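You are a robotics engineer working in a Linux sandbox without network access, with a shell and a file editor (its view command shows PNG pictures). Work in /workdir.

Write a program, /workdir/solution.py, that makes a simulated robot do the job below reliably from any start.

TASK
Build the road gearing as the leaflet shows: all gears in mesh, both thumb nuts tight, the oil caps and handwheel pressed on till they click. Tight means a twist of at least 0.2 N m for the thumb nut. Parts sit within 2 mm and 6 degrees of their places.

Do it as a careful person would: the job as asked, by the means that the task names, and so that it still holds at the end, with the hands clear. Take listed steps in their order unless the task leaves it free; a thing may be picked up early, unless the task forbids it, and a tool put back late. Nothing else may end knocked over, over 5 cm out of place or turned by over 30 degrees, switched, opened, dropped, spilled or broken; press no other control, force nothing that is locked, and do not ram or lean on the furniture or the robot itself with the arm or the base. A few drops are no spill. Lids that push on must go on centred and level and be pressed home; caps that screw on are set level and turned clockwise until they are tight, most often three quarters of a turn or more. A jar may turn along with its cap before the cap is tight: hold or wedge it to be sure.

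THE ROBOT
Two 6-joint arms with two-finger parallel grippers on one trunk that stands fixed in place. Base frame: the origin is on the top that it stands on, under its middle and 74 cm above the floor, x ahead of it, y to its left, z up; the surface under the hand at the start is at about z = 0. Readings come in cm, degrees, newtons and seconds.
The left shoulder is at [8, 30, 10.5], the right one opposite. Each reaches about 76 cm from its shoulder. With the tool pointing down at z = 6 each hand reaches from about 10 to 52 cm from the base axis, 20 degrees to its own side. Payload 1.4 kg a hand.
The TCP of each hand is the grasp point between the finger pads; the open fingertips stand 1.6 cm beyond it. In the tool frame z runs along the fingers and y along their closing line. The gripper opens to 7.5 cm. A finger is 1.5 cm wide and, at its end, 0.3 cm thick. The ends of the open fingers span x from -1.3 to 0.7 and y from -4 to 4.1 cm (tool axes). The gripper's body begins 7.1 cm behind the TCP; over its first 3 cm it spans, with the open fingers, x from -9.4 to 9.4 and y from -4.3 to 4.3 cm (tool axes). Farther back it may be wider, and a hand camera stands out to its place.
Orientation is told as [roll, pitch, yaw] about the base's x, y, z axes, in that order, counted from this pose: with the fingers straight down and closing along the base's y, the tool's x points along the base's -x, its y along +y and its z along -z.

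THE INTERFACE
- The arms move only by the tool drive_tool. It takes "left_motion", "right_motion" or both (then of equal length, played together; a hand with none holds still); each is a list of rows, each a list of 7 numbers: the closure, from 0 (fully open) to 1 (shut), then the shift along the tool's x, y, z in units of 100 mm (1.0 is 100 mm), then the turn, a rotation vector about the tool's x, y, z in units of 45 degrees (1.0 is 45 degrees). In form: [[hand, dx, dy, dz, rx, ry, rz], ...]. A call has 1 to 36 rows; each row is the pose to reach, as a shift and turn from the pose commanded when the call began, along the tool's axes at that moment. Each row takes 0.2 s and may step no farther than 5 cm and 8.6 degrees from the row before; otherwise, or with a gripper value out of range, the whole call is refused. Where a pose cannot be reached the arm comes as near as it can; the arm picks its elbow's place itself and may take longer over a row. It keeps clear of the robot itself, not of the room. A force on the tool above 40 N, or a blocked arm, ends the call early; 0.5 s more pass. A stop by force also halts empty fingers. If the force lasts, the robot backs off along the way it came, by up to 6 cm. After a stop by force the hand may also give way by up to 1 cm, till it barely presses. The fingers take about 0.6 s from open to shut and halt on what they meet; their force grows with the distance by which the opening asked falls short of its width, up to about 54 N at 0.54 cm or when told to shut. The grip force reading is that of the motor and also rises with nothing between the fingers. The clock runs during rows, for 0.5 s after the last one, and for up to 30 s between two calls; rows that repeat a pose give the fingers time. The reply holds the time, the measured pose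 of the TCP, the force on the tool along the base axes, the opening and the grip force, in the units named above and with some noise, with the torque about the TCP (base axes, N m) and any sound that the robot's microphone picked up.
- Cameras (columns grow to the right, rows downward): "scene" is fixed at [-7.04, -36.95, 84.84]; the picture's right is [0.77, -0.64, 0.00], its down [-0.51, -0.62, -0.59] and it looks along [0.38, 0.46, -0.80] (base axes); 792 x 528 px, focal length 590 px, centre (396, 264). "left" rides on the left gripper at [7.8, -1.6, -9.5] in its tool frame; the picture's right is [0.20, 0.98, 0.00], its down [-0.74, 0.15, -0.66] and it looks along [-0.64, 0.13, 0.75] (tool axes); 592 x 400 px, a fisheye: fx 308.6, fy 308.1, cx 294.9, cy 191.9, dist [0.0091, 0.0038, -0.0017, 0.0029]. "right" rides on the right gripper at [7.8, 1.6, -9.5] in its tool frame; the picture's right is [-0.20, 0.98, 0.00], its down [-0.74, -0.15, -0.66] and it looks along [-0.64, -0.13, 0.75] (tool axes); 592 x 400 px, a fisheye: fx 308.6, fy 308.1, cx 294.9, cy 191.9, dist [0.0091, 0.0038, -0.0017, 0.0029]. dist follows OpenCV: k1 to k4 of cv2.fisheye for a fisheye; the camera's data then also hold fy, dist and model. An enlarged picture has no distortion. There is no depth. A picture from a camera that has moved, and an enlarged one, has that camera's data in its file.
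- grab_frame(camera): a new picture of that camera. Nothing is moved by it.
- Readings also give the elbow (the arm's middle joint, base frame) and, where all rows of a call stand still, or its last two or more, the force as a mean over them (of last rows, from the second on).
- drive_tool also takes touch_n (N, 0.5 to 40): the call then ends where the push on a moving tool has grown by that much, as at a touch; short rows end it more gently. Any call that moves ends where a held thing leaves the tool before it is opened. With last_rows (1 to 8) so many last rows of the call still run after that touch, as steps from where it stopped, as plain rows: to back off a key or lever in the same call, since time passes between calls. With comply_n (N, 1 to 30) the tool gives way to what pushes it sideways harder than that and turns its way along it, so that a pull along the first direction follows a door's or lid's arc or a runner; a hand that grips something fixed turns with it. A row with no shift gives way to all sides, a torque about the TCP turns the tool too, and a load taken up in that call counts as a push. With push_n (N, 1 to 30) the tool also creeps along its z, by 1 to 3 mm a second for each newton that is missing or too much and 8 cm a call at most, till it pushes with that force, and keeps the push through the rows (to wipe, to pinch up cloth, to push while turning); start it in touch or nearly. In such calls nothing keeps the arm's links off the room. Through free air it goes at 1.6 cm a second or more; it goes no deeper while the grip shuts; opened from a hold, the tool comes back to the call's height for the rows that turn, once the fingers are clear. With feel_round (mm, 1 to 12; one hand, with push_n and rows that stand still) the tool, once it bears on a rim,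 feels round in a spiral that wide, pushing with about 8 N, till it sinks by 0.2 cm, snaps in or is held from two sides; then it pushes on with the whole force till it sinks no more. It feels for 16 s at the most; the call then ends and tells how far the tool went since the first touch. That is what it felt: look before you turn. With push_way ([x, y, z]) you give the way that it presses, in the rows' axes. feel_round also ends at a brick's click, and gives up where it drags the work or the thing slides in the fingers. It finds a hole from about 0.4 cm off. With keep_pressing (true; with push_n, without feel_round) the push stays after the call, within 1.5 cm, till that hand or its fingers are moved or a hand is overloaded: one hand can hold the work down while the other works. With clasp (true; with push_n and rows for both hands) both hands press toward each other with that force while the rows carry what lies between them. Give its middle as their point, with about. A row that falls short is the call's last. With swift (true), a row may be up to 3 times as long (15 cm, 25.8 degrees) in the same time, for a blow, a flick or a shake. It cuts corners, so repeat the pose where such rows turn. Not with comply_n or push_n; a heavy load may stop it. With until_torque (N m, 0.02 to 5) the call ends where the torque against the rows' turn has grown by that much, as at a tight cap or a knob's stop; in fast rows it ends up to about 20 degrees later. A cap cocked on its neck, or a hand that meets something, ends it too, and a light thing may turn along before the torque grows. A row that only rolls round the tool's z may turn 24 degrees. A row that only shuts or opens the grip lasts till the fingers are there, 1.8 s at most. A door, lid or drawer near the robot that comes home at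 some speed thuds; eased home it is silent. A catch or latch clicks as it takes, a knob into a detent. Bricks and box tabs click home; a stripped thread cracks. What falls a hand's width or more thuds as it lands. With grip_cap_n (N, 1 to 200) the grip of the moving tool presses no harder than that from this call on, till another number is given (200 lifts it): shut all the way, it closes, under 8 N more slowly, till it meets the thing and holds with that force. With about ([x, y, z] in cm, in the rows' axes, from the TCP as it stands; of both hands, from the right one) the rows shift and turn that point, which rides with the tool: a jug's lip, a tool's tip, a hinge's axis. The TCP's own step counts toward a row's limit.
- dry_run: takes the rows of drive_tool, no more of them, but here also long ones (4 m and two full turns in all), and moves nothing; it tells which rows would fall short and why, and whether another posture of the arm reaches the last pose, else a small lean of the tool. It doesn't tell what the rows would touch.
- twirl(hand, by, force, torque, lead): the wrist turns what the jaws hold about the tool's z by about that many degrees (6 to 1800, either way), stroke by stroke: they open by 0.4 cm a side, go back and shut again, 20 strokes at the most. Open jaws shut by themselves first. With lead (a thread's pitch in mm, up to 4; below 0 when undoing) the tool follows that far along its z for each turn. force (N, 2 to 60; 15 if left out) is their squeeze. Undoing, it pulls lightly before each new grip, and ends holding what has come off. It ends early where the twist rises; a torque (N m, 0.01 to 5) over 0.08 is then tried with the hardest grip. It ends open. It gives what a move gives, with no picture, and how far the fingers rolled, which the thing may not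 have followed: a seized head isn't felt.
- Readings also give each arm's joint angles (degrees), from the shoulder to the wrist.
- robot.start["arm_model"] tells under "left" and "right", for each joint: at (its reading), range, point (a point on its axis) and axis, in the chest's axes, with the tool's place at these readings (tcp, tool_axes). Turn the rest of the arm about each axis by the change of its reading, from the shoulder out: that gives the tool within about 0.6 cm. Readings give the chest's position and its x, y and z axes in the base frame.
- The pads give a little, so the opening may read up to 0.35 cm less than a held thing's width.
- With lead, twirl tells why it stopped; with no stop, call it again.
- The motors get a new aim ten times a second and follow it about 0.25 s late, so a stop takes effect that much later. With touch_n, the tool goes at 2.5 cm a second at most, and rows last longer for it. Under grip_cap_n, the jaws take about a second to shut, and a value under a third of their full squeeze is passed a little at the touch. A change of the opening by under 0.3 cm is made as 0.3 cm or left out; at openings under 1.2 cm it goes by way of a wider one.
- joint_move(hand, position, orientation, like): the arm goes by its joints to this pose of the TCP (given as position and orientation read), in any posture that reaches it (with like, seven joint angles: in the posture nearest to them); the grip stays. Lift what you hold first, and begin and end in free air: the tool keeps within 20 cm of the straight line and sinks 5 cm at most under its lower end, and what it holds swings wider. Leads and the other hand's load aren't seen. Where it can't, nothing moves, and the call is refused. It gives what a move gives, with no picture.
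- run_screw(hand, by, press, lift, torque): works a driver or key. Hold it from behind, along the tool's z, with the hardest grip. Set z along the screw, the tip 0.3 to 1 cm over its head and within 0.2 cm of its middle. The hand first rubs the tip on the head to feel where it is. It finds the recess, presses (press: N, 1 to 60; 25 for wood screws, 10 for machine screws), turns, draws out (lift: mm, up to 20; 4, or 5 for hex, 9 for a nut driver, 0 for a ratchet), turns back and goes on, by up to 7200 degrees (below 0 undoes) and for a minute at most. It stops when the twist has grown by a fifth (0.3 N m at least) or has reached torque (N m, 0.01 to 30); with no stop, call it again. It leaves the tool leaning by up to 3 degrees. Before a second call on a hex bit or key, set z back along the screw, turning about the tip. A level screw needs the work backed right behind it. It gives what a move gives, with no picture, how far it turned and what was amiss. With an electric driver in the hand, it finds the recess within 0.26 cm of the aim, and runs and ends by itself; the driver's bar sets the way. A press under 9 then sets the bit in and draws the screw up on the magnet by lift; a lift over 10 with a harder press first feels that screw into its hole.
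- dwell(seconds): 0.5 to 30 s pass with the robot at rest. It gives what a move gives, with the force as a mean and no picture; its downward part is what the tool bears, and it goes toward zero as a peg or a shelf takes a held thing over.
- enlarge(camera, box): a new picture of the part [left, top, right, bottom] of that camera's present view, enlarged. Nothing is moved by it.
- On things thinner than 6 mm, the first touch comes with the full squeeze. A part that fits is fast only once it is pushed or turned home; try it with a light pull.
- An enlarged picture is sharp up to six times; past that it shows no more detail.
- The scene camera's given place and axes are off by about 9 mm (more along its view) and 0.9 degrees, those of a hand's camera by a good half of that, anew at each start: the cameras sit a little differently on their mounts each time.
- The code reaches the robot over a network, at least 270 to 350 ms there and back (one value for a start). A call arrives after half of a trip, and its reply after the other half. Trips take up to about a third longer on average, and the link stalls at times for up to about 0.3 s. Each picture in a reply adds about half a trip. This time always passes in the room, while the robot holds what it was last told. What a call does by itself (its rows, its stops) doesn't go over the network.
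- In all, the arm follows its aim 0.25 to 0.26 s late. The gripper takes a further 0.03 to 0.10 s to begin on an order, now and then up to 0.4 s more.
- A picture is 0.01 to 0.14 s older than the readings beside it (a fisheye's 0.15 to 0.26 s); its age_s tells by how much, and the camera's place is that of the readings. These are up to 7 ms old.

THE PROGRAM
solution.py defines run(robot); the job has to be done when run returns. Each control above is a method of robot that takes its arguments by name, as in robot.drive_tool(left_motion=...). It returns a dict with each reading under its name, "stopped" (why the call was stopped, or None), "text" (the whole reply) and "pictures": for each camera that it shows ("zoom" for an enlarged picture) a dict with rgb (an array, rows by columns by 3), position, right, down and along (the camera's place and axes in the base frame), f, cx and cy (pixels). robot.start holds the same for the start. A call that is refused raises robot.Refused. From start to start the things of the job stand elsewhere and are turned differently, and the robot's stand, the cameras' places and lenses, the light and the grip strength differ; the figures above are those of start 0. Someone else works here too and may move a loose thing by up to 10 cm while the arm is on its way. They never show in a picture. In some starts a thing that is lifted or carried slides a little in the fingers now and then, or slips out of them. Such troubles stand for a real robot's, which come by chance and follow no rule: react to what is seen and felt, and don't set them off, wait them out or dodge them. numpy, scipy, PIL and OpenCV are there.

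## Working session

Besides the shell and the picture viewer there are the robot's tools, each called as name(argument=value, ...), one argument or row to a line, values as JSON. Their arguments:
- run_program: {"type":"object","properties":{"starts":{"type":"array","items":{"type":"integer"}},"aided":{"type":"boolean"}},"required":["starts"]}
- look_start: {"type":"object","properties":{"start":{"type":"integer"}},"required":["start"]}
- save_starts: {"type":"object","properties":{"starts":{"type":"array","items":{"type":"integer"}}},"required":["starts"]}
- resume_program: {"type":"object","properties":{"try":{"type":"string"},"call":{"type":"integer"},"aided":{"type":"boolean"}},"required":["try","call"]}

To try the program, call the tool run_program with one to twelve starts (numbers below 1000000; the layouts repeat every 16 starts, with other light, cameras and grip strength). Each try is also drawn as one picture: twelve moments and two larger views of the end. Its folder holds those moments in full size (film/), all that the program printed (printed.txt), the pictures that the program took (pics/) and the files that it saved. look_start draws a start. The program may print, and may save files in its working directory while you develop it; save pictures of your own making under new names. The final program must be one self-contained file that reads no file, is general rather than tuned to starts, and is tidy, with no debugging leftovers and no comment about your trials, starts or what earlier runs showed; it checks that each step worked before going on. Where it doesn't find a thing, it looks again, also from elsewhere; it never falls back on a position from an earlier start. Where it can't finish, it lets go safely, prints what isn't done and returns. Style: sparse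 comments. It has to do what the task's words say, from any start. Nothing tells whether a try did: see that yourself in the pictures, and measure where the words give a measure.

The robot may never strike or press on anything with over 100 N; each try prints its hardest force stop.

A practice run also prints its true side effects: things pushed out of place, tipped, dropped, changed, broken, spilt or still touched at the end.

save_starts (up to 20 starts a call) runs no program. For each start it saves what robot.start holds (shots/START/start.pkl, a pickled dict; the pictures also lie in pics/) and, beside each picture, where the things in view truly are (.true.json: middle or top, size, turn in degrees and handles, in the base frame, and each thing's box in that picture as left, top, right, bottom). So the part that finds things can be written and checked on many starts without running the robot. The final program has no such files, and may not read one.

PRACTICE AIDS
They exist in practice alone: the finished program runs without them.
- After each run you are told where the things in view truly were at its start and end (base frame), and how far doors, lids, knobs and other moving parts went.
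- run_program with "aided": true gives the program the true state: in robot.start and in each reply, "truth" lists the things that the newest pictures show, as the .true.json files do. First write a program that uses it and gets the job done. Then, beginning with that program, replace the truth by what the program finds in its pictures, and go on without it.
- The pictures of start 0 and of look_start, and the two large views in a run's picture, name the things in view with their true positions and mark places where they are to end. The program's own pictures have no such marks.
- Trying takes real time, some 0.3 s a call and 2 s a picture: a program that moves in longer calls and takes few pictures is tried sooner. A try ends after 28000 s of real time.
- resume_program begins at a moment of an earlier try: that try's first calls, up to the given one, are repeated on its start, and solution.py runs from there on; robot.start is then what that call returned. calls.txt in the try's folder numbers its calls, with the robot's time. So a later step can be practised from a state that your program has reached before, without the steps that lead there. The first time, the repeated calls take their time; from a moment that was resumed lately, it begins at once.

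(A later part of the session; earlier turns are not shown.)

```bash
cd /workdir && sed -n 1,330p src/60_hands.py
```

```text
# ---------------------------------------------------------------- moving about and looking

class Lookout(Bench):
    """Moves the arms clear of all things, and looks with their cameras."""

    def other(self, arm):
        return self.arms[arm is self.arms[0]]

    def stance(self, arm, swing=48, bends=(-12, 78, 62)):
        return np.array([np.sign(arm.root[1, 3]) * swing, *bends, 0, 0]) * DEG

    def park(self, arm):
        if np.abs(arm.q - self.stance(arm)).max() > 3 * DEG:
            self.go(arm, self.stance(arm), make_way=False)

    def go(self, arm, q, margin=1.3, make_way=True):
        other = self.other(arm)
        if make_way:
            self.park(other)
        stops = find_route(arm, q, self.solid() + arm_solid(other).widened(1.2), margin)
        arm.shunned.append(q)
        if stops is None:
            raise Trouble(f'there is no clear way for the {arm.name} arm')
        arm.travel(stops, 3.0 if arm.load else 4.0)
        arm.shunned.pop()

    @contextlib.contextmanager
    def arms_aside(self, rank=0):
        """Swings the parked arms to where they hide least from the scene camera, or to a stance of that rank."""
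        view = View(self.robot.start['pictures']['scene'])
        uv = view.project(grid(np.arange(2, 58, 2), np.arange(-46, 48, 2), [1]))
        for arm in self.arms:
            stances = [self.stance(arm, swing, bends) for bends in ((-12, 78, 62), (12, 52, 65)) for swing in (48, 22, 70, 90, 115)]
            hidden = [view.sample(uv, view.cover(arm_solid(arm, q).at(inv(arm.station))))[view.inside(uv)].mean() for q in stances]
            arm.travel([stances[np.argsort(hidden + 0.003 * np.arange(len(stances)))[rank]]])
        try:
            yield
        finally:
            for arm in self.arms:
                arm.travel([self.stance(arm)])

    def survey(self):
        """Gets to know the bench and the arms."""
        for arm in self.arms:
            arm.travel([arm.inverse(tool_pose(arm.T[:3, 3] + [-8, 0, 3], 0, -5 * DEG)), self.stance(arm)])
        for rank in (0, 2, 4, 6, 8, 1, 3):
            with self.arms_aside(rank):
                if self.find_station():
                    self.find_leaflet()
                    self.explore(self.scene_view(), self.scene_view)
                    break
        else:
            raise Trouble('the bed is not to be seen')
        self.set_fence(PINION.height)
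        for arm in self.arms:
            self.calibrate(arm)
        self.mind_each_other()
        for _ in range(3):
            if self.block is None:
                self.search(AXLE)
        self.look_round()
        self.set_fence(PINION.height)
        self.sweep()
        self.set_fence()

    def mind_each_other(self):
        for arm, other in (self.arms, self.arms[::-1]):
            arm.beside = arm_solid(other, self.stance(other)).widened(1.5)

    def set_fence(self, height=0.0):
        """Keeps the arms over the area that the job's own things take up, and above that height."""
        station = self.arms[0].station
        P = apply(inv(station), [np.zeros(3), *(p.centre for p in self.parts)])
        far, left, right = max(P[:, 0].max() + 10, 66), max(P[:, 1].max() + 10, 55), min(P[:, 1].min() - 10, -55)
        walls = [slab([far + 20, 0, 40], [20, 150, 40]), slab([40, left + 20, 11], [60, 20, 11]), slab([40, right - 20, 11], [60, 20, 11])]
        self.fence = Solid(walls + ([slab([40, 0, 0], [40, 60, height])] if height else [])).at(station)

    def calibrate(self, arm):
        """Looks at the bed from several postures to learn where the hand truly is."""
        s = scatter(4000)
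        poses = tool_pose(s[:, :3] * [10.5, 22, 3.2] + [-2.5, 0, 16.7], s[:, 3] * np.pi, s[:, 4] * 35 * DEG)
        uv = arm.first.pixels(apply(inv(poses @ arm.mount()), grid([-4, 4], [-14, 0, 14], [PLATE[2]])))
        Q = arm.inverse(poses[(arm.first.inside(uv, 15) & (uv[..., 1] < 0.58 * arm.first.h)).sum(1) >= 5])
        Q = Q[arm.slack(Q) > 3 * DEG]
        Q = Q[(room(arm, Q, self.solid(), FULL_GAP) > 2.5) & (self_room(arm, Q, FULL_GAP) > 3)]
        tried, views = [], []
        while len(arm.sightings) < 7 and len(tried) < min(14, len(Q)):
            novelty = np.min([norm(Q - q) for q in tried], 0) if tried else -norm(Q - np.median(Q, 0))
            tried.append(Q[novelty.argmax()])
            with contextlib.suppress(Trouble):
                self.go(arm, tried[-1], 3.0)
                views.append(arm.picture())
                arm.localise(views[-1])
                note('calibrate', views[-1])
        if len(arm.sightings) < 3:
            raise Trouble(f'the {arm.name} hand could not make out the bed')
        arm.sight_fingers(views)
        arm.calibrate()
        log('calibrated', arm.name, len(tried), arm.mount_seen is not None, arm.error[:6] / DEG, arm.error[6:9], arm.error[12:])

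    def stand_over(self, target, distance, shun=None):
        """Brings a hand's camera to look down on the target; with shun, aslant and from elsewhere than that place."""
        A = grid(around(24), np.arange(-45, 46, 15) * DEG, np.arange(-30, 31, 15) * DEG, [1, 1.35])
        R, options = spin(EZ, A[:, 0]) @ spin(EY, A[:, 1]) @ spin(EX, A[:, 2]) @ DOWN, []
        for arm in self.arms:
            poses = pose(R, target) @ pose(p=-apply(arm.mount(), distance * A[:, 3:] * unit([0, -0.3, 1])))
            eye, Q = apply(poses, arm.mount()[:3, 3]), arm.inverse(poses)
            cost = reach_costs(arm, poses, self.solid().widened(1.0), np.full(len(R), FULL_GAP), (0.0, -1.0)) + 2 * A[:, 3]
            cost += 8 * (1 - unit(eye - target)[:, 2]) + 0.4 * np.abs(Q - arm.q).max(1) + 0.5 * (arm is not self.active())
            if shun is not None:
                cost += 5 * (norm(eye - shun) < 0.5 * distance) + 4 * (unit(eye - target)[:, 2] > 0.96)
            options += [(cost[k], arm, Q[k]) for k in np.argsort(cost)[:4] if cost[k] < np.inf]
        for _, arm, q in sorted(options, key=lambda o: o[0]):
            with contextlib.suppress(Trouble):
                arm.opening = FULL_GAP
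                self.go(arm, q)
                return arm
        raise Trouble('no hand can look there')

    def active(self):
        return max(self.arms, key=lambda arm: np.abs(arm.q - self.stance(arm)).max())

    def explore_with(self, arm):
        def masked(view):
            if view is not None:
                limbs = Solid(arm_solid(arm).slabs[:2])
                view.hidden = view.cover(limbs + arm_solid(self.other(arm)) + sum(map(stand_solid, self.arms), Solid([])), 4)
                return arm.shade(view)
        view = masked(arm.picture())
        note('explore', view)
        self.explore(view, lambda X, margin: masked(arm.zoom(X.mean(0), norm(X - X.mean(0)).max() + margin)))

    def sweep(self, wanted=tuple(KIT), near=None):
        """Looks with the hands' cameras wherever the table has not been seen bare, till the wanted kinds are all known."""
        P = self.cells
        weight = self.in_range(P) * np.exp(-(norm(P) / 35) ** 2 if near is None else -norm(P - near) / 12)
        for _ in range(14):
            if not set(wanted) & set(self.missing()):
                return
            known = self.furniture + self.things() + sum(map(stand_solid, self.arms), Solid([]))
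            unseen = swell(~self.bare & (known.distance(P + 0.2 * EZ, 1.0) > 0.3), -2) * weight
            hope = cv2.GaussianBlur(np.float32(np.sqrt(cv2.GaussianBlur(unseen, (0, 0), 6))), (0, 0), 8) * (unseen > 0)
            if hope.max() <= 0:
                return
            target = P.reshape(-1, 3)[hope.argmax()]
            weight = weight * np.where(norm(P - target) < 6, 0.02, 1)
            log('sweep', target, [kind.name for kind in self.missing()])
            with contextlib.suppress(Trouble):
                self.explore_with(self.stand_over(target, 26))

    def look_round(self):
        """Explores the whole table anew with the scene camera."""
        for arm in self.arms:
            self.park(arm)
        self.bare = None
        with self.arms_aside():
            self.explore(self.scene_view(), self.scene_view)

    def search(self, kind):
        """Looks for a kind of part that is not where it was thought to be, first round that place."""
        near = self.last_seen.get(kind)
        if near is not None:
            with contextlib.suppress(Trouble):
                self.explore_with(self.stand_over(near, 24))
        if kind in self.missing():
            self.look_round()
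            self.sweep([kind], near)

    def sight(self, arm):
        """Corrects the arm's pose by the bed, and by the bridge too once that is mounted."""
        view = arm.shade(arm.picture())
        bridge, hand = next((p for p in self.parts if p.kind is BRIDGE and p.seat), None), view.hidden
        if bridge:
            view.hidden = hand | view.cover(self.things(), 2)
        doubt = arm.localise(view) + np.diag([0.04] * 3 + [0.002] * 3) ** 2
        if bridge:
            view.hidden = hand
            fit = refine(view, bridge.T, view.T, doubt, outline_of(BRIDGE, view, self.blocker(view, bridge)), [4, 3, 2, 1.5], noise=0.7)
            log('  bridge', fit.count, fit.support)
            if fit.count > 30 and fit.support > 0.4:
                arm.seen_at(view, bridge.T @ inv(fit.T) @ view.T)
        log('  sight', arm.fix[:3, 3], rotvec(arm.fix[:3, :3]) / DEG)
        note('sight', view)

    def close_view(self, arm, kind, T, margin):
        view = arm.picture() if kind is BRIDGE else arm.zoom(apply(T, kind.middle), kind.extent + margin)
        if view is None:
            raise Trouble(f'the {kind.name} is out of view')
        return view

    def recheck(self, arm, part, unsure=False):
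        """Measures a loose part from close by; one that isn't there is forgotten."""
        view = self.close_view(arm, part.kind, part.T, 2.5)
        kinds = [part.kind] + [RIVAL[k] for k in [part.kind] if k in RIVAL and not part.sure]
        fits = [self.fit_loose(view, kind, part.T, (1.0, 0.35), self.blocker(view, part), unsure) for kind in kinds]
        best = int(np.argmax([fit.score - 0.03 * k for k, fit in enumerate(fits)]))
        kind, T = kinds[best], fits[best].T
        note('look', view, kind, fits[best])
        log('  look', [fit.score for fit in fits], apply(T, kind.middle) - part.centre)
        if fits[best].score < (0.3 if self.was_refuted(kind, T) else kind.likely):
            self.refuted.append(Part(part.kind, part.T))
            self.forget(part)
            raise Trouble(f'the {kind.name} is not where it was')
        if not is_long(kind, T):
            # The part rests at a known height, so it is the hand that is too high or low.
            slip = (part.T - T)[2, 3] * EZ
            T = shifted(T, slip)
            arm.seen_at(view, shifted(view.T, slip))
        part.kind, part.T, part.sure = kind, T, True
        return view

    def forget(self, part):
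        self.parts.remove(part)
        self.last_seen[part.kind] = part.centre * [1, 1, 0]

    def inspect(self, part):
        """Looks at a loose part from above, where it shows how it lies."""
        arm = self.stand_over(part.centre, 24 if part.kind is BRIDGE else 16)
        view = self.recheck(arm, part, True)
        if part.kind.extent > 3:
            part.T = touch_down(part.kind, part.T, view.T[:3, 3] - part.centre, self.ground(part))


# ---------------------------------------------------------------- taking and putting

@dataclass
class Way:
    """How an arm can hold a part at pose T: for each grasp a cost and the tool's pose."""
    arm: Arm
    T: np.ndarray
    cost: np.ndarray
    poses: np.ndarray
    spare: float


@dataclass
class Plan:
    """One grasp that takes a part from the pose start to goal, which is a seat's or a spare place on the table."""
    arm: Arm
    part: Part
    start: np.ndarray
    goal: np.ndarray
    width: float
    pick: np.ndarray
    place: np.ndarray
    cost: float
    hold: np.ndarray
    opening: float
    seat: Seat = None


def slanted(T):
    return T[2, 2] > -np.cos(32 * DEG)


def hover_lift(kind, T, poses, least):
    return np.maximum(apply(T, kind.skin)[:, 2].max() + 1.4 - apply(poses, TIP * EZ)[..., 2], least)


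def equivalents(kind, T):
    """The same pose with the upper end on top (either, if it lies) and x in the plumb plane through the axis."""
    if kind is BRIDGE:
        return [T]
    ends = [T, T @ pose(spin(EX, np.pi), kind.height * EZ)][:1 + kind.two_ended]
    if not lies(kind, T):
        return [max(ends, key=lambda S: S[2, 2])]
    across = [unit(np.cross(EZ, S[:3, 2])) for S in ends]
    return [pose(np.stack([np.cross(y, S[:3, 2]), y, S[:3, 2]], 1), S[:3, 3]) for S, y in zip(ends, across)]


def carried_over(kind, before, after, T):
    """A tool pose moved along with a part."""
    if kind is BRIDGE:
        return after @ inv(before) @ T
    a, b = before[:3, 2], after[:3, 2]
    return pose(aligning(a, b * np.sign(a @ b)), apply(after, kind.middle)) @ pose(p=-apply(before, kind.middle)) @ T


def way_to_hold(arm, kind, T, solid, least_lift, spare, wanted=True):
    grasps = grasps_of(kind)
    poses = T @ (np.eye(4)[None] if kind is BRIDGE else SPINS)[None] @ grasps.G[:, None]
    usable = (np.abs(poses[..., 2, 1]) < (0.55 if kind is BRIDGE else 0.16)) & (poses[..., 2, 2] < 0.1) & np.reshape(wanted, (-1, 1))
    P, costs = poses[usable], np.full(usable.shape, np.inf)
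    lift = hover_lift(kind, T, P, least_lift)
    gaps = np.broadcast_to(np.minimum(grasps.width[:, None] + spare, FULL_GAP), usable.shape)[usable]
    slant = np.minimum((np.arccos(-P[:, 2, 2].clip(-1, 1)) / (35 * DEG)) ** 2, 2.5)
    costs[usable] = reach_costs(arm, P, solid, gaps, (0.0, lift, lift / 2)) + slant + 4 * np.abs(P[:, 2, 1]) * (kind is not BRIDGE)
    return Way(arm, T, costs.min(1), poses[np.arange(len(poses)), costs.argmin(1)], spare)


def odd_grasps(kind, T, spare):
    """Tool poses strewn widely over a part at T. With each: how the shut fingers hold it, the width, the opening and a cost."""
    s = scatter(12000)
    point = apply(T, np.take(kind.grips, np.arange(len(s)), mode='wrap')[:, None] * EZ)
    widths = np.take([kind.width(z) for z in kind.grips], np.arange(len(s)), mode='wrap')
    yaw, askew, endwise = s[:, 0] * np.pi, 0 * widths, (s[:, 5] > 0.5) & (kind is CAP) & lies(kind, T)
    if lies(kind, T):
        askew = s[:, 6] * 32 * DEG * (kind is CAP) * ~endwise
        yaw = heading(T[:3, 2]) + np.pi * (s[:, 0] > 0) + askew + np.pi / 2 * endwise
        point[endwise], widths[endwise] = apply(T, kind.middle), kind.height
    roll, pitch = s[:, 1] * np.where(lies(kind, T) & ~endwise, 20, 7) * DEG, (50 * s[:, 2] - 8) * DEG
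    R = spin(EZ, yaw) @ spin(EX, roll) @ spin(EY, pitch) @ DOWN
    poses = pose(R, point) @ pose(p=-PAD - np.stack([0.3 * s[:, 3] * ~endwise, 0 * yaw, 0.2 + 0.2 * s[:, 4]], 1))
    holds = inv(poses) @ pose(spin(EZ, askew), point) @ pose(p=-point) @ T
    openings = np.round((widths + spare + 1.1 * np.abs(askew)) * 5) / 5
    costs = (pitch / (35 * DEG)) ** 2 + 4 * np.abs(roll) + 2 * np.abs(askew) + endwise + np.abs(s[:, 3]) * 0.5 + 0.7 * s[:, 4]
    for opening in np.unique(openings):
        some, hand = np.flatnonzero(openings == opening), balls(opening)
        costs[some[(kind.solid.at(T).distance(apply(poses[some], hand[:, :3]), 4.0) - hand[:, 3]).min(1) < 0.03]] = np.inf
    return (a[costs < np.inf] for a in (poses, holds, widths, openings, costs))


def cheapest(plans):
    return min(filter(None, plans), key=lambda plan: plan.cost, default=None)


def best_plan(part, takes, puts):
    """The cheapest grasp that one of the takes shares with a put of the same arm, or None."""
    grasps, plans = grasps_of(part.kind), []
    for take, put in itertools.product(takes, puts):
        cost = take.cost + put.cost + grasps.cost
        k = cost.argmin()
        if take.arm is put.arm and cost[k] < np.inf:
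            plans.append(Plan(take.arm, part, take.T, put.T, grasps.width[k], take.poses[k], put.poses[k], cost[k],
                              inv(grasps.G[k]), grasps.width[k] + take.spare + 0.1))
    return cheapest(plans)


class Hands(Lookout):
    """Takes parts, carries them and puts them down."""
```

```bash
cd /workdir && sed -n 330,600p src/60_hands.py
```

```text
    """Takes parts, carries them and puts them down."""

    def takes(self, part, solid):
        for spare in (1.1, 0.6):
            ways = [way_to_hold(arm, part.kind, T, solid, self.way_out(part), spare)
                    for arm in self.arms for T in equivalents(part.kind, part.T)]
            ways = [way for way in ways if way.cost.min() < np.inf]
            if ways:
                break
        return ways

    def way_out(self, part):
        """How far a part must be lifted to come free."""
        on_pin = part.kind not in (AXLE, PINION) and BED.distance(part.centre * [1, 1, 0] + 3 * EZ) < 0.3
        return max(3.0, 11.2 - part.T[2, 3]) if on_pin else 3.0

    def spare_places(self, part, any_way=False):
        """Poses for a part on the bare table, the roomy ones near the bed first."""
        kind, step = part.kind, 12
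        known = self.furniture + self.things(part) + sum(map(stand_solid, self.arms), self.fence)
        P = self.cells[::step, ::step][swell(self.bare, -4 * min(kind.extent + 0.5, 4))[::step, ::step]]
        if kind is BRIDGE:
            turns = yaws(45, 360)
        else:
            sets = postures(kind)[:2]
            if not any_way:
                sets = sets[:1] if not lies(kind, part.T) else sets[kind is CAP:]
            turns = np.concatenate([poses[::max(len(poses) // 9, 1)] for poses in sets])
        poses = (pose(p=P)[:, None] @ turns).reshape(-1, 4, 4)
        space = known.distance(apply(poses, kind.skin[::3]), 5.0).min(1)
        cost = norm(poses[:, :2, 3]) / 6 - space + 2 * scatter(len(poses))[:, 0]
        poses = list(poses[space > 2.0][np.argsort(cost[space > 2.0])])
        if kind is BRIDGE and self.rest is not None and norm(part.centre - self.rest[:3, 3] - 1.6 * EZ) > 0.6:
            rests = self.rest @ yaws(180, 360) @ pose(p=1.2 * EZ)
            poses = [T for T in rests if self.things(part).distance(apply(T, kind.skin)).min() > 0.5] + poses
        return poses

    def relay(self, part, takes, onward):
        """The best plan to put a part down elsewhere; onward tells what it costs to go on from there."""
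        solid, found = self.solid(part), []
        for T in self.spare_places(part)[:120]:
            rest = onward(T)
            if rest < np.inf:
                plan = best_plan(part, takes, [way_to_hold(w.arm, part.kind, T, solid, 3.0, 0.8, w.cost < np.inf) for w in takes])
                if plan:
                    plan.cost = 0.5 * plan.cost + rest + 3
                    found.append(plan)
            if len(found) == 6:
                break
        return cheapest(found)

    def resting_place(self, arm, part, hold, gap, onward=lambda T: 0):
        """A spare place for a part that is held so, and the tool's pose there."""
        kind, gap, solid, found = part.kind, min(gap + 0.8, FULL_GAP), self.solid(part), []
        hand, spins = balls(gap), np.eye(4)[None] if kind is BRIDGE else yaws(5, 360)

        def options():
            for goal in self.spare_places(part, True)[:1500]:
                poses = goal @ spins @ inv(hold)
                poses = poses[(np.abs(poses[:, 2, 1]) < 0.4) & (poses[:, 2, 2] < 0.1)]
                poses = poses[(apply(poses, hand[:, :3])[..., 2] > hand[:, 3]).all(1)]
                if len(poses):
                    yield goal, poses
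        for goal, poses in itertools.islice(options(), 150):
            cost = reach_costs(arm, poses, solid, np.full(len(poses), gap), (0.0, 3.5)) + 2 * poses[:, 2, 2]
            if cost.min() < np.inf:
                found.append((0.5 * cost.min() + min(onward(goal), 30) + 2 * (lies(kind, goal) != (kind is CAP)), goal, poses[cost.argmin()]))
            if sum(f[0] < 20 for f in found) == 6:
                break
        return min(found, key=lambda f: f[0])[1:] if found else (None, None)

    def rescue(self, part, give, onward=lambda T: 0, without=None):
        """A plan that takes a part from an awkward place by any grasp at all, give nearer to other things than usual."""
        kind, plans = part.kind, []
        T = equivalents(kind, part.T)[0]
        poses, holds, widths, openings, costs = odd_grasps(kind, T, 0.7 - give)
        lift, solid = hover_lift(kind, T, poses, self.way_out(part) - 1), self.solid(part, without).widened(-give)
        for arm in self.arms:
            cost = costs + 2 * reach_costs(arm, poses, solid, openings, (0.0, lift, lift / 2), give)
            for k in (k for k in np.argsort(cost)[:3] if cost[k] < np.inf):
                goal, place = self.resting_place(arm, part, holds[k], widths[k], onward)
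                if goal is not None:
                    plans.append(Plan(arm, part, T, goal, widths[k], poses[k], place, cost[k], holds[k], openings[k]))
                    break
        return cheapest(plans)

    def unblock(self, part, give):
        """A plan that moves away a loose neighbour which keeps the fingers from a part, or None."""
        def gap_to(other, T=None):
            return other.kind.solid.at(other.T if T is None else T).distance(part.centre, 12.0)
        for other in sorted((p for p in self.parts if p is not part and not p.seat and gap_to(p) < 7), key=gap_to):
            if self.takes(part, self.solid(part, other)) or part.kind is not BRIDGE and self.rescue(part, give, without=other):
                def onward(T):
                    return 0 if gap_to(other, T) > 8 else np.inf
                plan = self.relay(other, self.takes(other, self.solid(other)), onward)
                if plan:
                    return plan
        return None

    def plan(self, parts, seat):
        """The next move that brings one of the parts toward the seat, or None."""
        kind, takes, puts = seat.kind, {}, {}
        for part in parts:
            solid = self.solid(part)
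            takes[part] = self.takes(part, solid)
            puts[part] = [way_to_hold(arm, kind, seat.T, solid, seat.entry - seat.z + 1.5, 0.8, grasps_of(kind).pitch > -50) for arm in self.arms]

        def onward(part, T):
            plan = best_plan(part, [way_to_hold(w.arm, kind, T, self.solid(part), 3.0, 1.1, w.cost < np.inf) for w in puts[part]], puts[part])
            return plan.cost if plan else np.inf
        best = cheapest(best_plan(part, takes[part], puts[part]) for part in parts)
        if best:
            best.seat = seat
            if best.cost < 8 or best.part.moves >= 2:
                return best
        for part in sorted(filter(takes.get, parts), key=lambda p: p.moves):
            best = cheapest((best, self.relay(part, takes[part], functools.partial(onward, part))))
            if best:
                return best
        for give, part in itertools.product((0.0, 0.15, 0.3), parts):
            best = kind is not BRIDGE and self.rescue(part, give, functools.partial(onward, part)) or self.unblock(part, give)
            if best:
                log('RESCUE', give, best.part.kind.name, 'opening', best.opening, 'width', best.width)
                return best
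        return None

    def fetch(self, plan):
        """Takes the part as planned. False if a closer look calls for a new plan."""
        arm, part, kind = plan.arm, plan.part, plan.part.kind
        lift = hover_lift(kind, part.T, plan.pick, self.way_out(part) - 1) * EZ
        while arm.slack(arm.inverse(shifted(plan.pick, lift + 0.5 * EZ))) > 3 * DEG and lift[2] < self.way_out(part):
            lift = lift + 0.5 * EZ
        arm.opening = min(plan.opening, FULL_GAP)
        self.go(arm, arm.inverse(shifted(plan.pick, lift)))
        known = part.sure
        self.recheck(arm, part)
        pick = carried_over(kind, plan.start, part.T, plan.pick)
        if part.kind is not kind or not known and norm(pick[:3, 3] - plan.pick[:3, 3]) > 0.7:
            return False
        arm.approach(shifted(pick, lift - 0.7 * EZ), PAD, 0.12, 2)
        for touch in (9, 13):
            stopped = arm.sink(pick, 1.0, touch_n=touch)
            if norm(arm.T[:3, 3] - pick[:3, 3]) < 0.18:
                break
        log('  descent', arm.T[:3, 3] - pick[:3, 3], 'F', arm.get('contact_force'))
        if stopped == UNREACHED and norm(arm.T[:3, 3] - pick[:3, 3]) > 0.3:
            arm.shunned.append(arm.inverse(pick))
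            raise Trouble(f'the {kind.name} is out of reach')
        if norm(arm.T[:3, 3] - pick[:3, 3]) < 0.5:
            arm.grip(0, 200 if kind is BRIDGE else 30)
        log('  gap', arm.gap, 'of', plan.width, 'force', arm.get('finger_force'), arm.get('contact_force'))
        if abs(arm.gap - plan.width + 0.1) > 0.38:
            arm.grip(plan.opening)
            arm.lift(lift[2])
            self.forget(part)
            raise Trouble(f'the fingers missed the {kind.name}')
        # The closing fingers centre the part between them.
        arm.load, arm.held_gap, arm.hold = part, arm.gap, inv(arm.T) @ pick @ plan.hold
        arm.hold[1, 3] -= (inv(arm.T) @ pick)[1, 3]
        if kind.wheels:
            arm.hold = arm.hold @ pose(spin(EZ, heading((inv(arm.T @ arm.hold) @ part.T)[:3, 0])))
        part.moves += 1
        arm.lift(lift[2])
        return True

    def study_hold(self, arm):
        """Measures how the load sits in the fingers, in which it may have slid or swung. False if it can't be made out."""
        part, kind = arm.load, arm.load.kind
        view = self.close_view(arm, kind, arm.T @ arm.hold, 1.8)
        tool, blocked = view.T @ inv(arm.mount()), self.blocker(view, part)
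        held, across = tool @ arm.hold, tool[:3, 1]

        def fit_from(T, swing=0.08):
            return locate(view, kind, T, [0.4, 0.1, 0.4, 0.02, swing, 0.02], [0.15, 0.06, 0.12, 0.012, 0.6 * swing, 0.012], blocked, tool[:3, :3])
        best, down = fit_from(held), unit(across[2] * across - EZ)
        slid = [shifted(held, d * down) for d in (0.7, 1.4, 2.1, -0.7)]
        swung = [turned(S, apply(tool, PAD), across, a * DEG) for S in (held, slid[0]) for a in (-13, 13, -27, 27, -42, 42)]
        for starts, swing, good in ((slid, 0.08, 0.56), (swung, 0.14, 0.46)):
            if best.score < good:
                fits = [fit_from(T, swing) for T in starts]
                fits = [fit for fit in fits if fit.score > best.score + 0.04 and kind.solid.at(fit.T).distance(apply(tool, TIP * EZ)) < 0.3]
                best = max([best, *fits], key=lambda fit: fit.score)
        note('hold', view, kind, best)
        log('  hold', best.score, 'foot', (inv(tool) @ best.T)[:3, 3] - arm.hold[:3, 3], 'turn', rotvec((inv(tool) @ best.T @ inv(arm.hold))[:3, :3]) / DEG)
        if best.score > 0.3:
            arm.hold = inv(tool) @ best.T
        return best.score > 0.3

    def aimed(self, arm, T, like, mate=None):
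        """The tool pose near like that holds the load at T; mate is the heading wanted for one of its teeth."""
        kind, held = arm.load.kind, like @ arm.hold
        if kind is BRIDGE:
            return T @ inv(arm.hold)
        R = aligning(held[:3, 2], T[:3, 2]) @ held[:3, :3]
        if mate is not None:
            R = spin(EZ, wrap(mate - heading(R[:, 0]), 2 * np.pi / kind.wheels[0][0])) @ R
        return pose(R, T[:3, 3]) @ inv(arm.hold)

    def line_up(self, arm, T, points):
        """Brings points of the tool to their places at T by sight, since the joints' play doesn't show in their readings."""
        for _ in range(4):
            arm.approach(T, points)
            self.sight(arm)
            off = apply(arm.T, points) - apply(T, points)
            log('  at', off)
            if norm(off[:, :2]).max() < (0.07 if slanted(T) else 0.1) or off[:, 2].max() > 0.45:
                break
        return off[:, 2].max() < 0.45

    def lower(self, arm, T, within, touches=(7, 10, 12)):
        """Lowers the load till the tool is at T or it bears on something. Gives the height that is left."""
        for k, touch in enumerate(touches):
            arm.sink(shifted(T, -(0.25 + 0.3 * k) * EZ), 0.35, touch_n=touch, learn=0, rest=2)
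            left = ((arm.T - T) @ arm.hold)[2, 3]
            log('  lower', ((arm.T - T) @ arm.hold)[:3, 3], 'F', arm.get('contact_force'), 'M', arm.get('moment'))
            if left < within:
                break
        return left

    def wiggle(self, arm, T, radius):
        """Rubs the load round in a spiral, turning it to and fro, while the tool aims at T."""
        a, foot = np.linspace(0, 1, 60), (T @ arm.hold)[:3, 3]
        size = radius * np.sin(np.pi * a) ** 0.5
        poses = turned(T, foot, EZ, size * np.sin(6 * np.pi * a) / max(arm.load.kind.extent, 3))
        arm.trace(np.concatenate([[arm.T], shifted(poses, size[:, None] * ring(4 * np.pi * a))]), pace=0.25, learn=0)

    def rise(self, arm):
        """Lifts the hand and its load straight up till they are clear."""
        poses = shifted(arm.T, np.arange(0, 10, 0.5)[:, None] * EZ)
        Q = arm.inverse(poses @ inv(arm.fix))
        Q = Q[np.cumprod(arm.slack(Q) > DEG) > 0]
        best = np.minimum(room(arm, Q, self.solid(), arm.gap, True), 1.0).argmax() if len(Q) else 0
        if best:
            arm.lift(0.5 * best)

    def open_wide(self, arm):
        solid = self.solid()
        arm.grip(next((gap for gap in (FULL_GAP, 6.0, 4.5) if room(arm, arm.q[None], solid, gap)[0] > 0.3), arm.opening))

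    def let_go(self, arm, T, lift=3.0):
        """Opens the fingers from the load, which is taken to stay at T, and lifts them clear."""
        part, arm.load = arm.load, None
        part.T = T
        arm.command = arm.command @ twist(0.6 * untwist(inv(arm.command) @ arm.reading()))
        arm.drive([arm.command] * 2)
        arm.grip(arm.gap + 1.0)
        arm.lift(hover_lift(part.kind, T, arm.T, lift))

    def set_down(self, arm, goal, like):
        part = arm.load
        self.go(arm, arm.inverse(shifted(like, hover_lift(part.kind, goal, like, 3.0) * EZ)))
        self.study_hold(arm)
        T = self.aimed(arm, goal, like)
        arm.approach(shifted(T, 0.9 * EZ), PAD, 0.2, 2)
        self.lower(arm, T, 0.05, (5, 7))
        part.sure = False
        self.let_go(arm, shifted(goal, ((arm.T - T) @ arm.hold)[:3, 3] * [1, 1, 0]))

    def put_away(self, arm):
        """Frees a hand of its load on some spare place."""
        goal, place = self.resting_place(arm, arm.load, arm.hold, arm.gap)
        if goal is None:
            raise Trouble(f'there is no place for the {arm.load.kind.name}')
        self.set_down(arm, goal, place)
```

```bash
cd /workdir && cat src/45_parts.py
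```

```text
# ---------------------------------------------------------------- shapes of the parts

MODULE = 0.25
TOOTH = np.array([[-0.31, 0.215], [0.0, 0.185], [0.13, 0.14], [0.25, 0.075]])


def turned_edges(outline, eye, step, plain=()):
    """Creases and outlines, as seen from eye, of a section (radius, height) turned about z."""
    a, b = outline, np.roll(outline, -1, 0)
    normal = unit((b - a)[:, ::-1] * [1, -1])
    far, side, X, D = max(norm(eye[:2]), 1e-6), heading(eye), [np.zeros((0, 3))], [np.zeros((0, 3))]
    for k, (r, z) in enumerate(outline):
        if r > 0 and r not in plain:
            t = around(int(np.clip(2 * np.pi * r / step, 10, 44)))
            both = normal[[k - 1, k]]
            facing = both[:, :1] * (far * np.cos(t - side) - r) + both[:, 1:] * (eye[2] - z) > 0
            sharp, convex = both[0] @ both[1] < 0.8, both[0, 0] * both[1, 1] > both[0, 1] * both[1, 0]
            t = t[facing.all(0) & sharp | (facing[0] != facing[1]) & convex]
            X.append(r * ring(t) + z * EZ)
            D.append(ring(t + np.pi / 2))
        length = norm(b[k] - a[k])
        if normal[k, 0] > 0.2 and length > 0.2 and r not in plain:
            c = (r - normal[k, 1] / normal[k, 0] * (eye[2] - z)) / far
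            n = int(length / step) + 1
            along = a[k] + (np.arange(n)[:, None] + 0.5) / n * (b[k] - a[k])
            for t in side + np.arccos(c) * np.array([-1, 1]) if abs(c) < 1 else ():
                X.append(along[:, :1] * ring(t) + along[:, 1:] * EZ)
                D.append(np.tile(unit((b[k, 0] - r) * ring(t) + (b[k, 1] - z) * EZ), (n, 1)))
    return np.concatenate(X), np.concatenate(D)


def tooth_edges(teeth, z):
    pitch, rise = teeth * MODULE / 2, np.array([-0.14, 0.02, 0.16])
    width = [np.interp(rise + d, *TOOTH.T) for d in (0, 0.01)]
    flank = np.stack([pitch + rise, width[0], z + 0 * rise], 1)
    along = unit(np.stack([0.01 + 0 * rise, width[1] - width[0], 0 * rise], 1))
    X = np.concatenate([flank, flank * [1, -1, 1], [[pitch + MODULE, 0, z]]])
    D = np.concatenate([along, along * [1, -1, 1], [EY]])
    turns = pose(spin(EZ, around(teeth)))
    return apply(turns, X).reshape(-1, 3), apply(turns, D).reshape(-1, 3)


def circle_edges(centre, r, n):
    return centre + r * ring(around(n)), ring(around(n) + np.pi / 2)


class Turned:
    """A part that is round about its z axis, with its foot at z = 0. Wheels are (teeth, low, high)."""
    likely = 0.38

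    def __init__(self, name, colours, outline, grips, wheels=(), two_ended=False):
        self.name, self.colours, self.outline, self.grips = name, colours.split(), np.array(outline, float), grips
        self.wheels, self.two_ended = wheels, two_ended
        self.height = self.outline[:, 1].max()
        self.middle = self.height / 2 * EZ
        drums = [(max(a[0], b[0]), a[1], b[1]) for a, b in zip(outline, outline[1:]) if b[1] > a[1] + 0.2]
        drums += [((n + 2) * MODULE / 2, low, high) for n, low, high in wheels]
        self.drums = [(r, low if low > 0.2 else 0, high if high < self.height - 0.2 else self.height) for r, low, high in drums]
        self.solid = self.matt = Solid(drum(*d) for d in self.drums)
        self.radius = max(d[0] for d in self.drums)
        self.extent = np.hypot(self.radius, self.height / 2)
        self.skin = np.concatenate([np.zeros((1, 3))] + [r * ring(around(int(8 + 4 * r))) + z * EZ for r, low, high in self.drums
                                                         for z in np.linspace(low, high, int((high - low) / 1.2) + 2)])
        section = np.zeros((450, 220), np.uint8)
        whole = self.outline * 50 + [10, 10]
        cv2.fillPoly(section, [np.where(whole[:, :1] > 10, whole, whole * [0, 1]).round().astype(np.int32)], 1)
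        self.section = cv2.erode(section, np.ones((5, 5), np.uint8)) > 0
        self.roots = [round(n * MODULE / 2 - 0.3, 2) for n, _, _ in wheels]
        self.blurred = Turned(name, colours, [(r + 0.3 * (r in self.roots), z) for r, z in outline], grips) if wheels else self

    def width(self, z):
        return 2 * max(r for r, low, high in self.drums if low <= z <= high)

    def contains(self, X):
        r, z = norm(X[..., :2]), X[..., 2]
        inside = self.section[np.clip(z * 50 + 10.5, 0, 449).astype(int), np.clip(r * 50 + 10.5, 0, 219).astype(int)]
        for k, (n, low, high) in enumerate(self.wheels):
            rise = r - n * MODULE / 2
            half = np.interp(rise, *TOOTH.T, right=0) - 0.03 if k == 0 else 9.0 * (rise < MODULE)
            inside |= (z > low + 0.03) & (z < high - 0.03) & (rise > -0.4) & (r * np.abs(wrap(heading(X), 2 * np.pi / n)) < half)
        return inside

    def edges(self, eye, step):
        parts = [turned_edges(self.outline, eye, step, self.roots)]
        for n, low, high in self.wheels[:1]:
            near, back = (high - 0.03, low + 0.06) if eye[2] > low else (low + 0.03, high - 0.06)
            X, D = tooth_edges(n, back)
            parts += [tooth_edges(n, near), (X[::2], D[::2])]
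        return map(np.concatenate, zip(*parts))


class Bridge:
    """The bearing bridge, with the world's x and y as it is mounted."""
    name, colours, wheels, two_ended = 'bearing bridge', ['green'], (), False
    height, extent, radius, likely = 1.48, 14.0, 1.2, 0.33
    middle, half = np.array([0, -0.115, 0.4]), np.array([1.2, 13.815, 0.4])
    boss = np.array([[1.2, 0.8], [1.05, 0.8], [1.05, 1.48], [0.7, 1.48], [0.62, 1.4], [0.62, 0.8]])
    holes = [(STUD_Y[0], 0.44), (BUSH_Y[0], 0.62), (STUD_Y[1], 0.44)]
    solid = matt = Solid([slab(middle, half, 0.8)] + [drum(1.05, 0.8, 1.48, 0, y) for y in BUSH_Y[1:]])
    skin = np.concatenate([grid([-1.2, 1.2], np.linspace(-13.8, 13.6, 44), [0, 0.8]), grid([-0.8, 0.8], BUSH_Y[1:], [1.48])])

    def contains(self, X):
        off = np.hypot(X[..., 0], np.abs(X[..., 1:2] - BUSH_Y).min(-1))
        return (self.solid.distance(X, 0.1) < -0.04) & (off > 0.66)

    def edges(self, eye, step):
        t, y = around(24) + np.pi / 24, np.linspace(-12.9, 12.7, int(np.clip(12 / step, 24, 70)))
        rim = np.concatenate([np.sign(ring(t)) * (self.half - 0.8) + 0.8 * ring(t) + self.middle[1] * EY, grid([-1.2, 1.2], y, [0])])
        along = np.concatenate([ring(t + np.pi / 2), np.tile(EY, (2 * len(y), 1))])
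        parts = [(rim + z * EZ, along) for z in (0, 0.8)]
        parts += [circle_edges([0, y, 0.8 * (eye[2] > 0.4)], r, 16) for y, r in self.holes]
        for y in BUSH_Y[1:]:
            X, D = turned_edges(self.boss, eye - y * EY, step, [1.2])
            parts.append((X + y * EY, D))
        return map(np.concatenate, zip(*parts))


class Block:
    """The wooden block in which the axles and pillars come."""
    wheels, middle, half = (), np.array([0, 0, 1.0]), np.array([12.5, 6.0, 1.0])
    holes = np.concatenate([grid([-10.5], [-4.2, 0, 4.2], [2]), [[8, 3.5, 2]]])
    axles, pillars = grid([1.5], [-4.2, 0, 4.2], [0.4]), grid([-4.5], [-3.5, 3.5], [2])
    solid = Solid([slab(middle, half), drum(0.5, 2, 2.8, 9.5, -3.5)])
    marks = Solid([drum(0.7, 1.9, 2, x, y) for x, y, _ in holes] + solid.slabs[1:])

    def contains(self, X):
        return self.solid.distance(X, 0.1) < -0.04

    def edges(self, eye, step):
        long, short = grid(np.linspace(-12, 12, 40), [-6, 6], [2]), grid([-12.5, 12.5], np.linspace(-5.6, 5.6, 20), [2])
        parts = [(long, np.tile(EX, (80, 1))), (short, np.tile(EY, (40, 1)))] + [circle_edges(c, 0.7, 18) for c in self.holes]
        return map(np.concatenate, zip(*parts))


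def bored(outside, bore):
    top = outside[-1][1]
    return [(bore + 0.08, 0), *outside, (bore + 0.08, top), (bore, top - 0.08), (bore, 0.08)]


def tube(radius, height, bore):
    return bored([(radius - 0.05, 0), (radius, 0.05), (radius, height - 0.05), (radius - 0.05, height)], bore)


AXLE = Turned('stub axle', 'grey', [(0, 0), (0.44, 0), (0.6, 0.16), (0.6, 6.34), (0.44, 6.5), (0, 6.5)], [5.2, 4.2, 3.25], two_ended=True)
PINION = Turned('pinion shaft', 'yellow grey bright', [(0, 0), (0.44, 0), (0.6, 0.16), (0.6, 1.55), (1.2, 1.55), (1.2, 2.45), (0.9, 2.45), (0.9, 5.5),
                                 (0.6, 5.5), (0.6, 7.98), (0.43, 8.15), (0, 8.15)], [6.7, 4.4], [(12, 1.55, 2.45)])
SHORT = Turned('short spacer', 'yellow bright', tube(1, 1, 0.62), [0.85], two_ended=True)
TALL = Turned('tall spacer', 'yellow bright', tube(1, 2, 0.62), [1.2], two_ended=True)
DOUBLE = Turned('double gear', 'grey', bored([(3.2, 0), (3.2, 0.9), (1.2, 0.9), (1.2, 2), (1, 2), (1, 3.1), (0.95, 3.15)], 0.62), [2.88],
                [(28, 0, 0.9), (12, 0.9, 2)])
FINAL = Turned('final drive gear', 'grey', bored([(3.2, 0), (3.2, 0.9), (1.1, 0.9), (1.1, 2.1), (1.05, 2.15)], 0.62), [1.8], [(28, 0, 0.9)])
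PILLAR = Turned('pillar', 'grey', tube(0.8, 5.2, 0.44), [4.0, 2.6], two_ended=True)
NUT = Turned('thumb nut', 'yellow bright', bored([(0.72, 0), (0.72, 0.55), (1.36, 0.55), (1.36, 1.44)], 0.44), [1.2])
CAP = Turned('oil cap', 'yellow bright', [(0, 0), (0.5, 0), (0.6, 0.1), (0.6, 0.6), (0.75, 0.6), (0.85, 0.69), (0.85, 1.71), (0.76, 1.8),
                                          (0.69, 1.8), (0.56, 1.96), (0.38, 2.09), (0.2, 2.16), (0, 2.19)], [1.25])
WHEEL = Turned('handwheel', 'red', [(0.62, 0), (1, 0), (1, 1), (2.4, 1), (2.4, 1.77), (2.33, 1.84), (1.96, 1.84), (1.89, 1.63),
                             (1, 1.63), (0.9, 1.84), (0, 1.84), (0, 1.5), (0.62, 1.5)], [1.5])
BRIDGE, BLOCK = Bridge(), Block()
PINION.matt = Solid([drum(1.5, 1.55, 2.45), drum(0.9, 2.45, 5.5), drum(0.45, 8.05, 8.15)])
KIT = {PINION: 1, AXLE: 3, SHORT: 1, TALL: 1, DOUBLE: 2, FINAL: 1, PILLAR: 2, BRIDGE: 1, NUT: 2, WHEEL: 1, CAP: 3}
RIVAL = {SHORT: TALL, TALL: SHORT, DOUBLE: FINAL, FINAL: DOUBLE}


# ---------------------------------------------------------------- finding a part's pose

RAY_STEPS = np.concatenate([[0.06, 0.12], np.arange(0.2, 3, 0.14), np.arange(3, 11, 0.3)])


def outline_of(kind, view, blocked=None):
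    """The function that gives a part's visible contour at a pose; blocked tells which world points hide it."""
    def contour(T):
        eye = apply(inv(T), view.T[:3, 3])
        X, D = kind.edges(eye, 9 / np.clip(view.scale(apply(T, kind.middle)), 30, 70))
        keep = view.inside(view.project(apply(T, X)), -0.25 * view.h) & (np.abs((unit(eye - X) * D).sum(1)) < 0.97)
        X, D = X[keep], D[keep]
        rays = X[:, None] + RAY_STEPS[:, None] * unit(eye - X)[:, None]
        keep = ~kind.contains(rays[:, :34]).any(1)
        if blocked and keep.any():
            keep[keep] = ~blocked(apply(T, rays[keep])).any(1)
        return Contour(X[keep], D[keep])
    return contour


def agreement(view, T, c):
    return float(edge_scores(view, T[None], c, 1.3)[0]) if len(c.X) > 5 else 0.0


def tooth_phase(view, T, kind, wheel, blocked):
    """The turn about the part's axis at which a tooth of that wheel points along its x, and how plainly it shows."""
    n, _, high = wheel
    eye, turns = apply(inv(T), view.T[:3, 3]), np.linspace(-1, 1, 25)[:-1] * np.pi / n
    X, D = tooth_edges(n, high if eye[2] > high else wheel[1])
    rays = X[:, None] + RAY_STEPS[:, None] * unit(eye - X)[:, None]
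    keep = ~kind.contains(rays[:, 2:34]).any(1) & ~blocked(apply(T, rays)).any(1)
    if keep.sum() < 10:
        return 0.0, 0.0
    sigma = 0.04 * view.scale(T[:3, 3])
    scores = edge_scores(view, T @ pose(spin(EZ, turns)), Contour(X[keep], D[keep]), sigma)
    return turns[scores.argmax()], scores.max() - np.median(scores)


def locate(view, kind, T, span, doubt, blocked, axes=np.eye(3), effort=700):
    """Fits a part near pose T. Span is how far to search and doubt the prior's spread, as twists about its middle."""
    frame, cov = pose(axes, apply(T, kind.middle)), np.diag(np.square(doubt))
    size, contour = view.scale(frame[:3, 3]), outline_of(kind, view, blocked)
    c = contour(T)
    if len(c.X) < 8:
        return Fit(T, cov, 0.0, 0)
    some = np.argsort(scatter(len(c.X))[:, 0])[:130]
    roll = np.pi / kind.wheels[0][0] if kind.wheels else 0.0
    found = search(view, T, frame, Contour(c.X[some], c.D[some]), span, effort * (3 if roll else 1), roll)
    if roll:
        T = pose(aligning(found[:3, 2], T[:3, 2]) @ found[:3, :3], T[:3, 3])
        cov = cov + np.pad(np.outer(axes.T @ T[:3, 2], axes.T @ T[:3, 2]), (3, 0))
    reaches = np.maximum(np.array([0.11, 0.07, 0.04]) * size, [3, 2, 1.5])

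    def fit_from(start, reaches):
        fit = refine(view, start, frame, cov, contour, reaches, T)
        fit.score = agreement(view, fit.T, contour(fit.T))
        return fit
    fits = [fit_from(found, reaches)]
    # Close by, chamfers show as twin edges, of which the fit may have taken the wrong ones.
    if size > 45 and fits[0].support < 0.75 and not roll:
        fits += [fit_from(T, reaches)] + [fit_from(shifted(fits[0].T, view.T[:3, :3] @ d), reaches[[1, 2, 2]]) for d in 0.1 * ring(around(6))]
    return max(fits, key=lambda fit: fit.score + fit.support)
```

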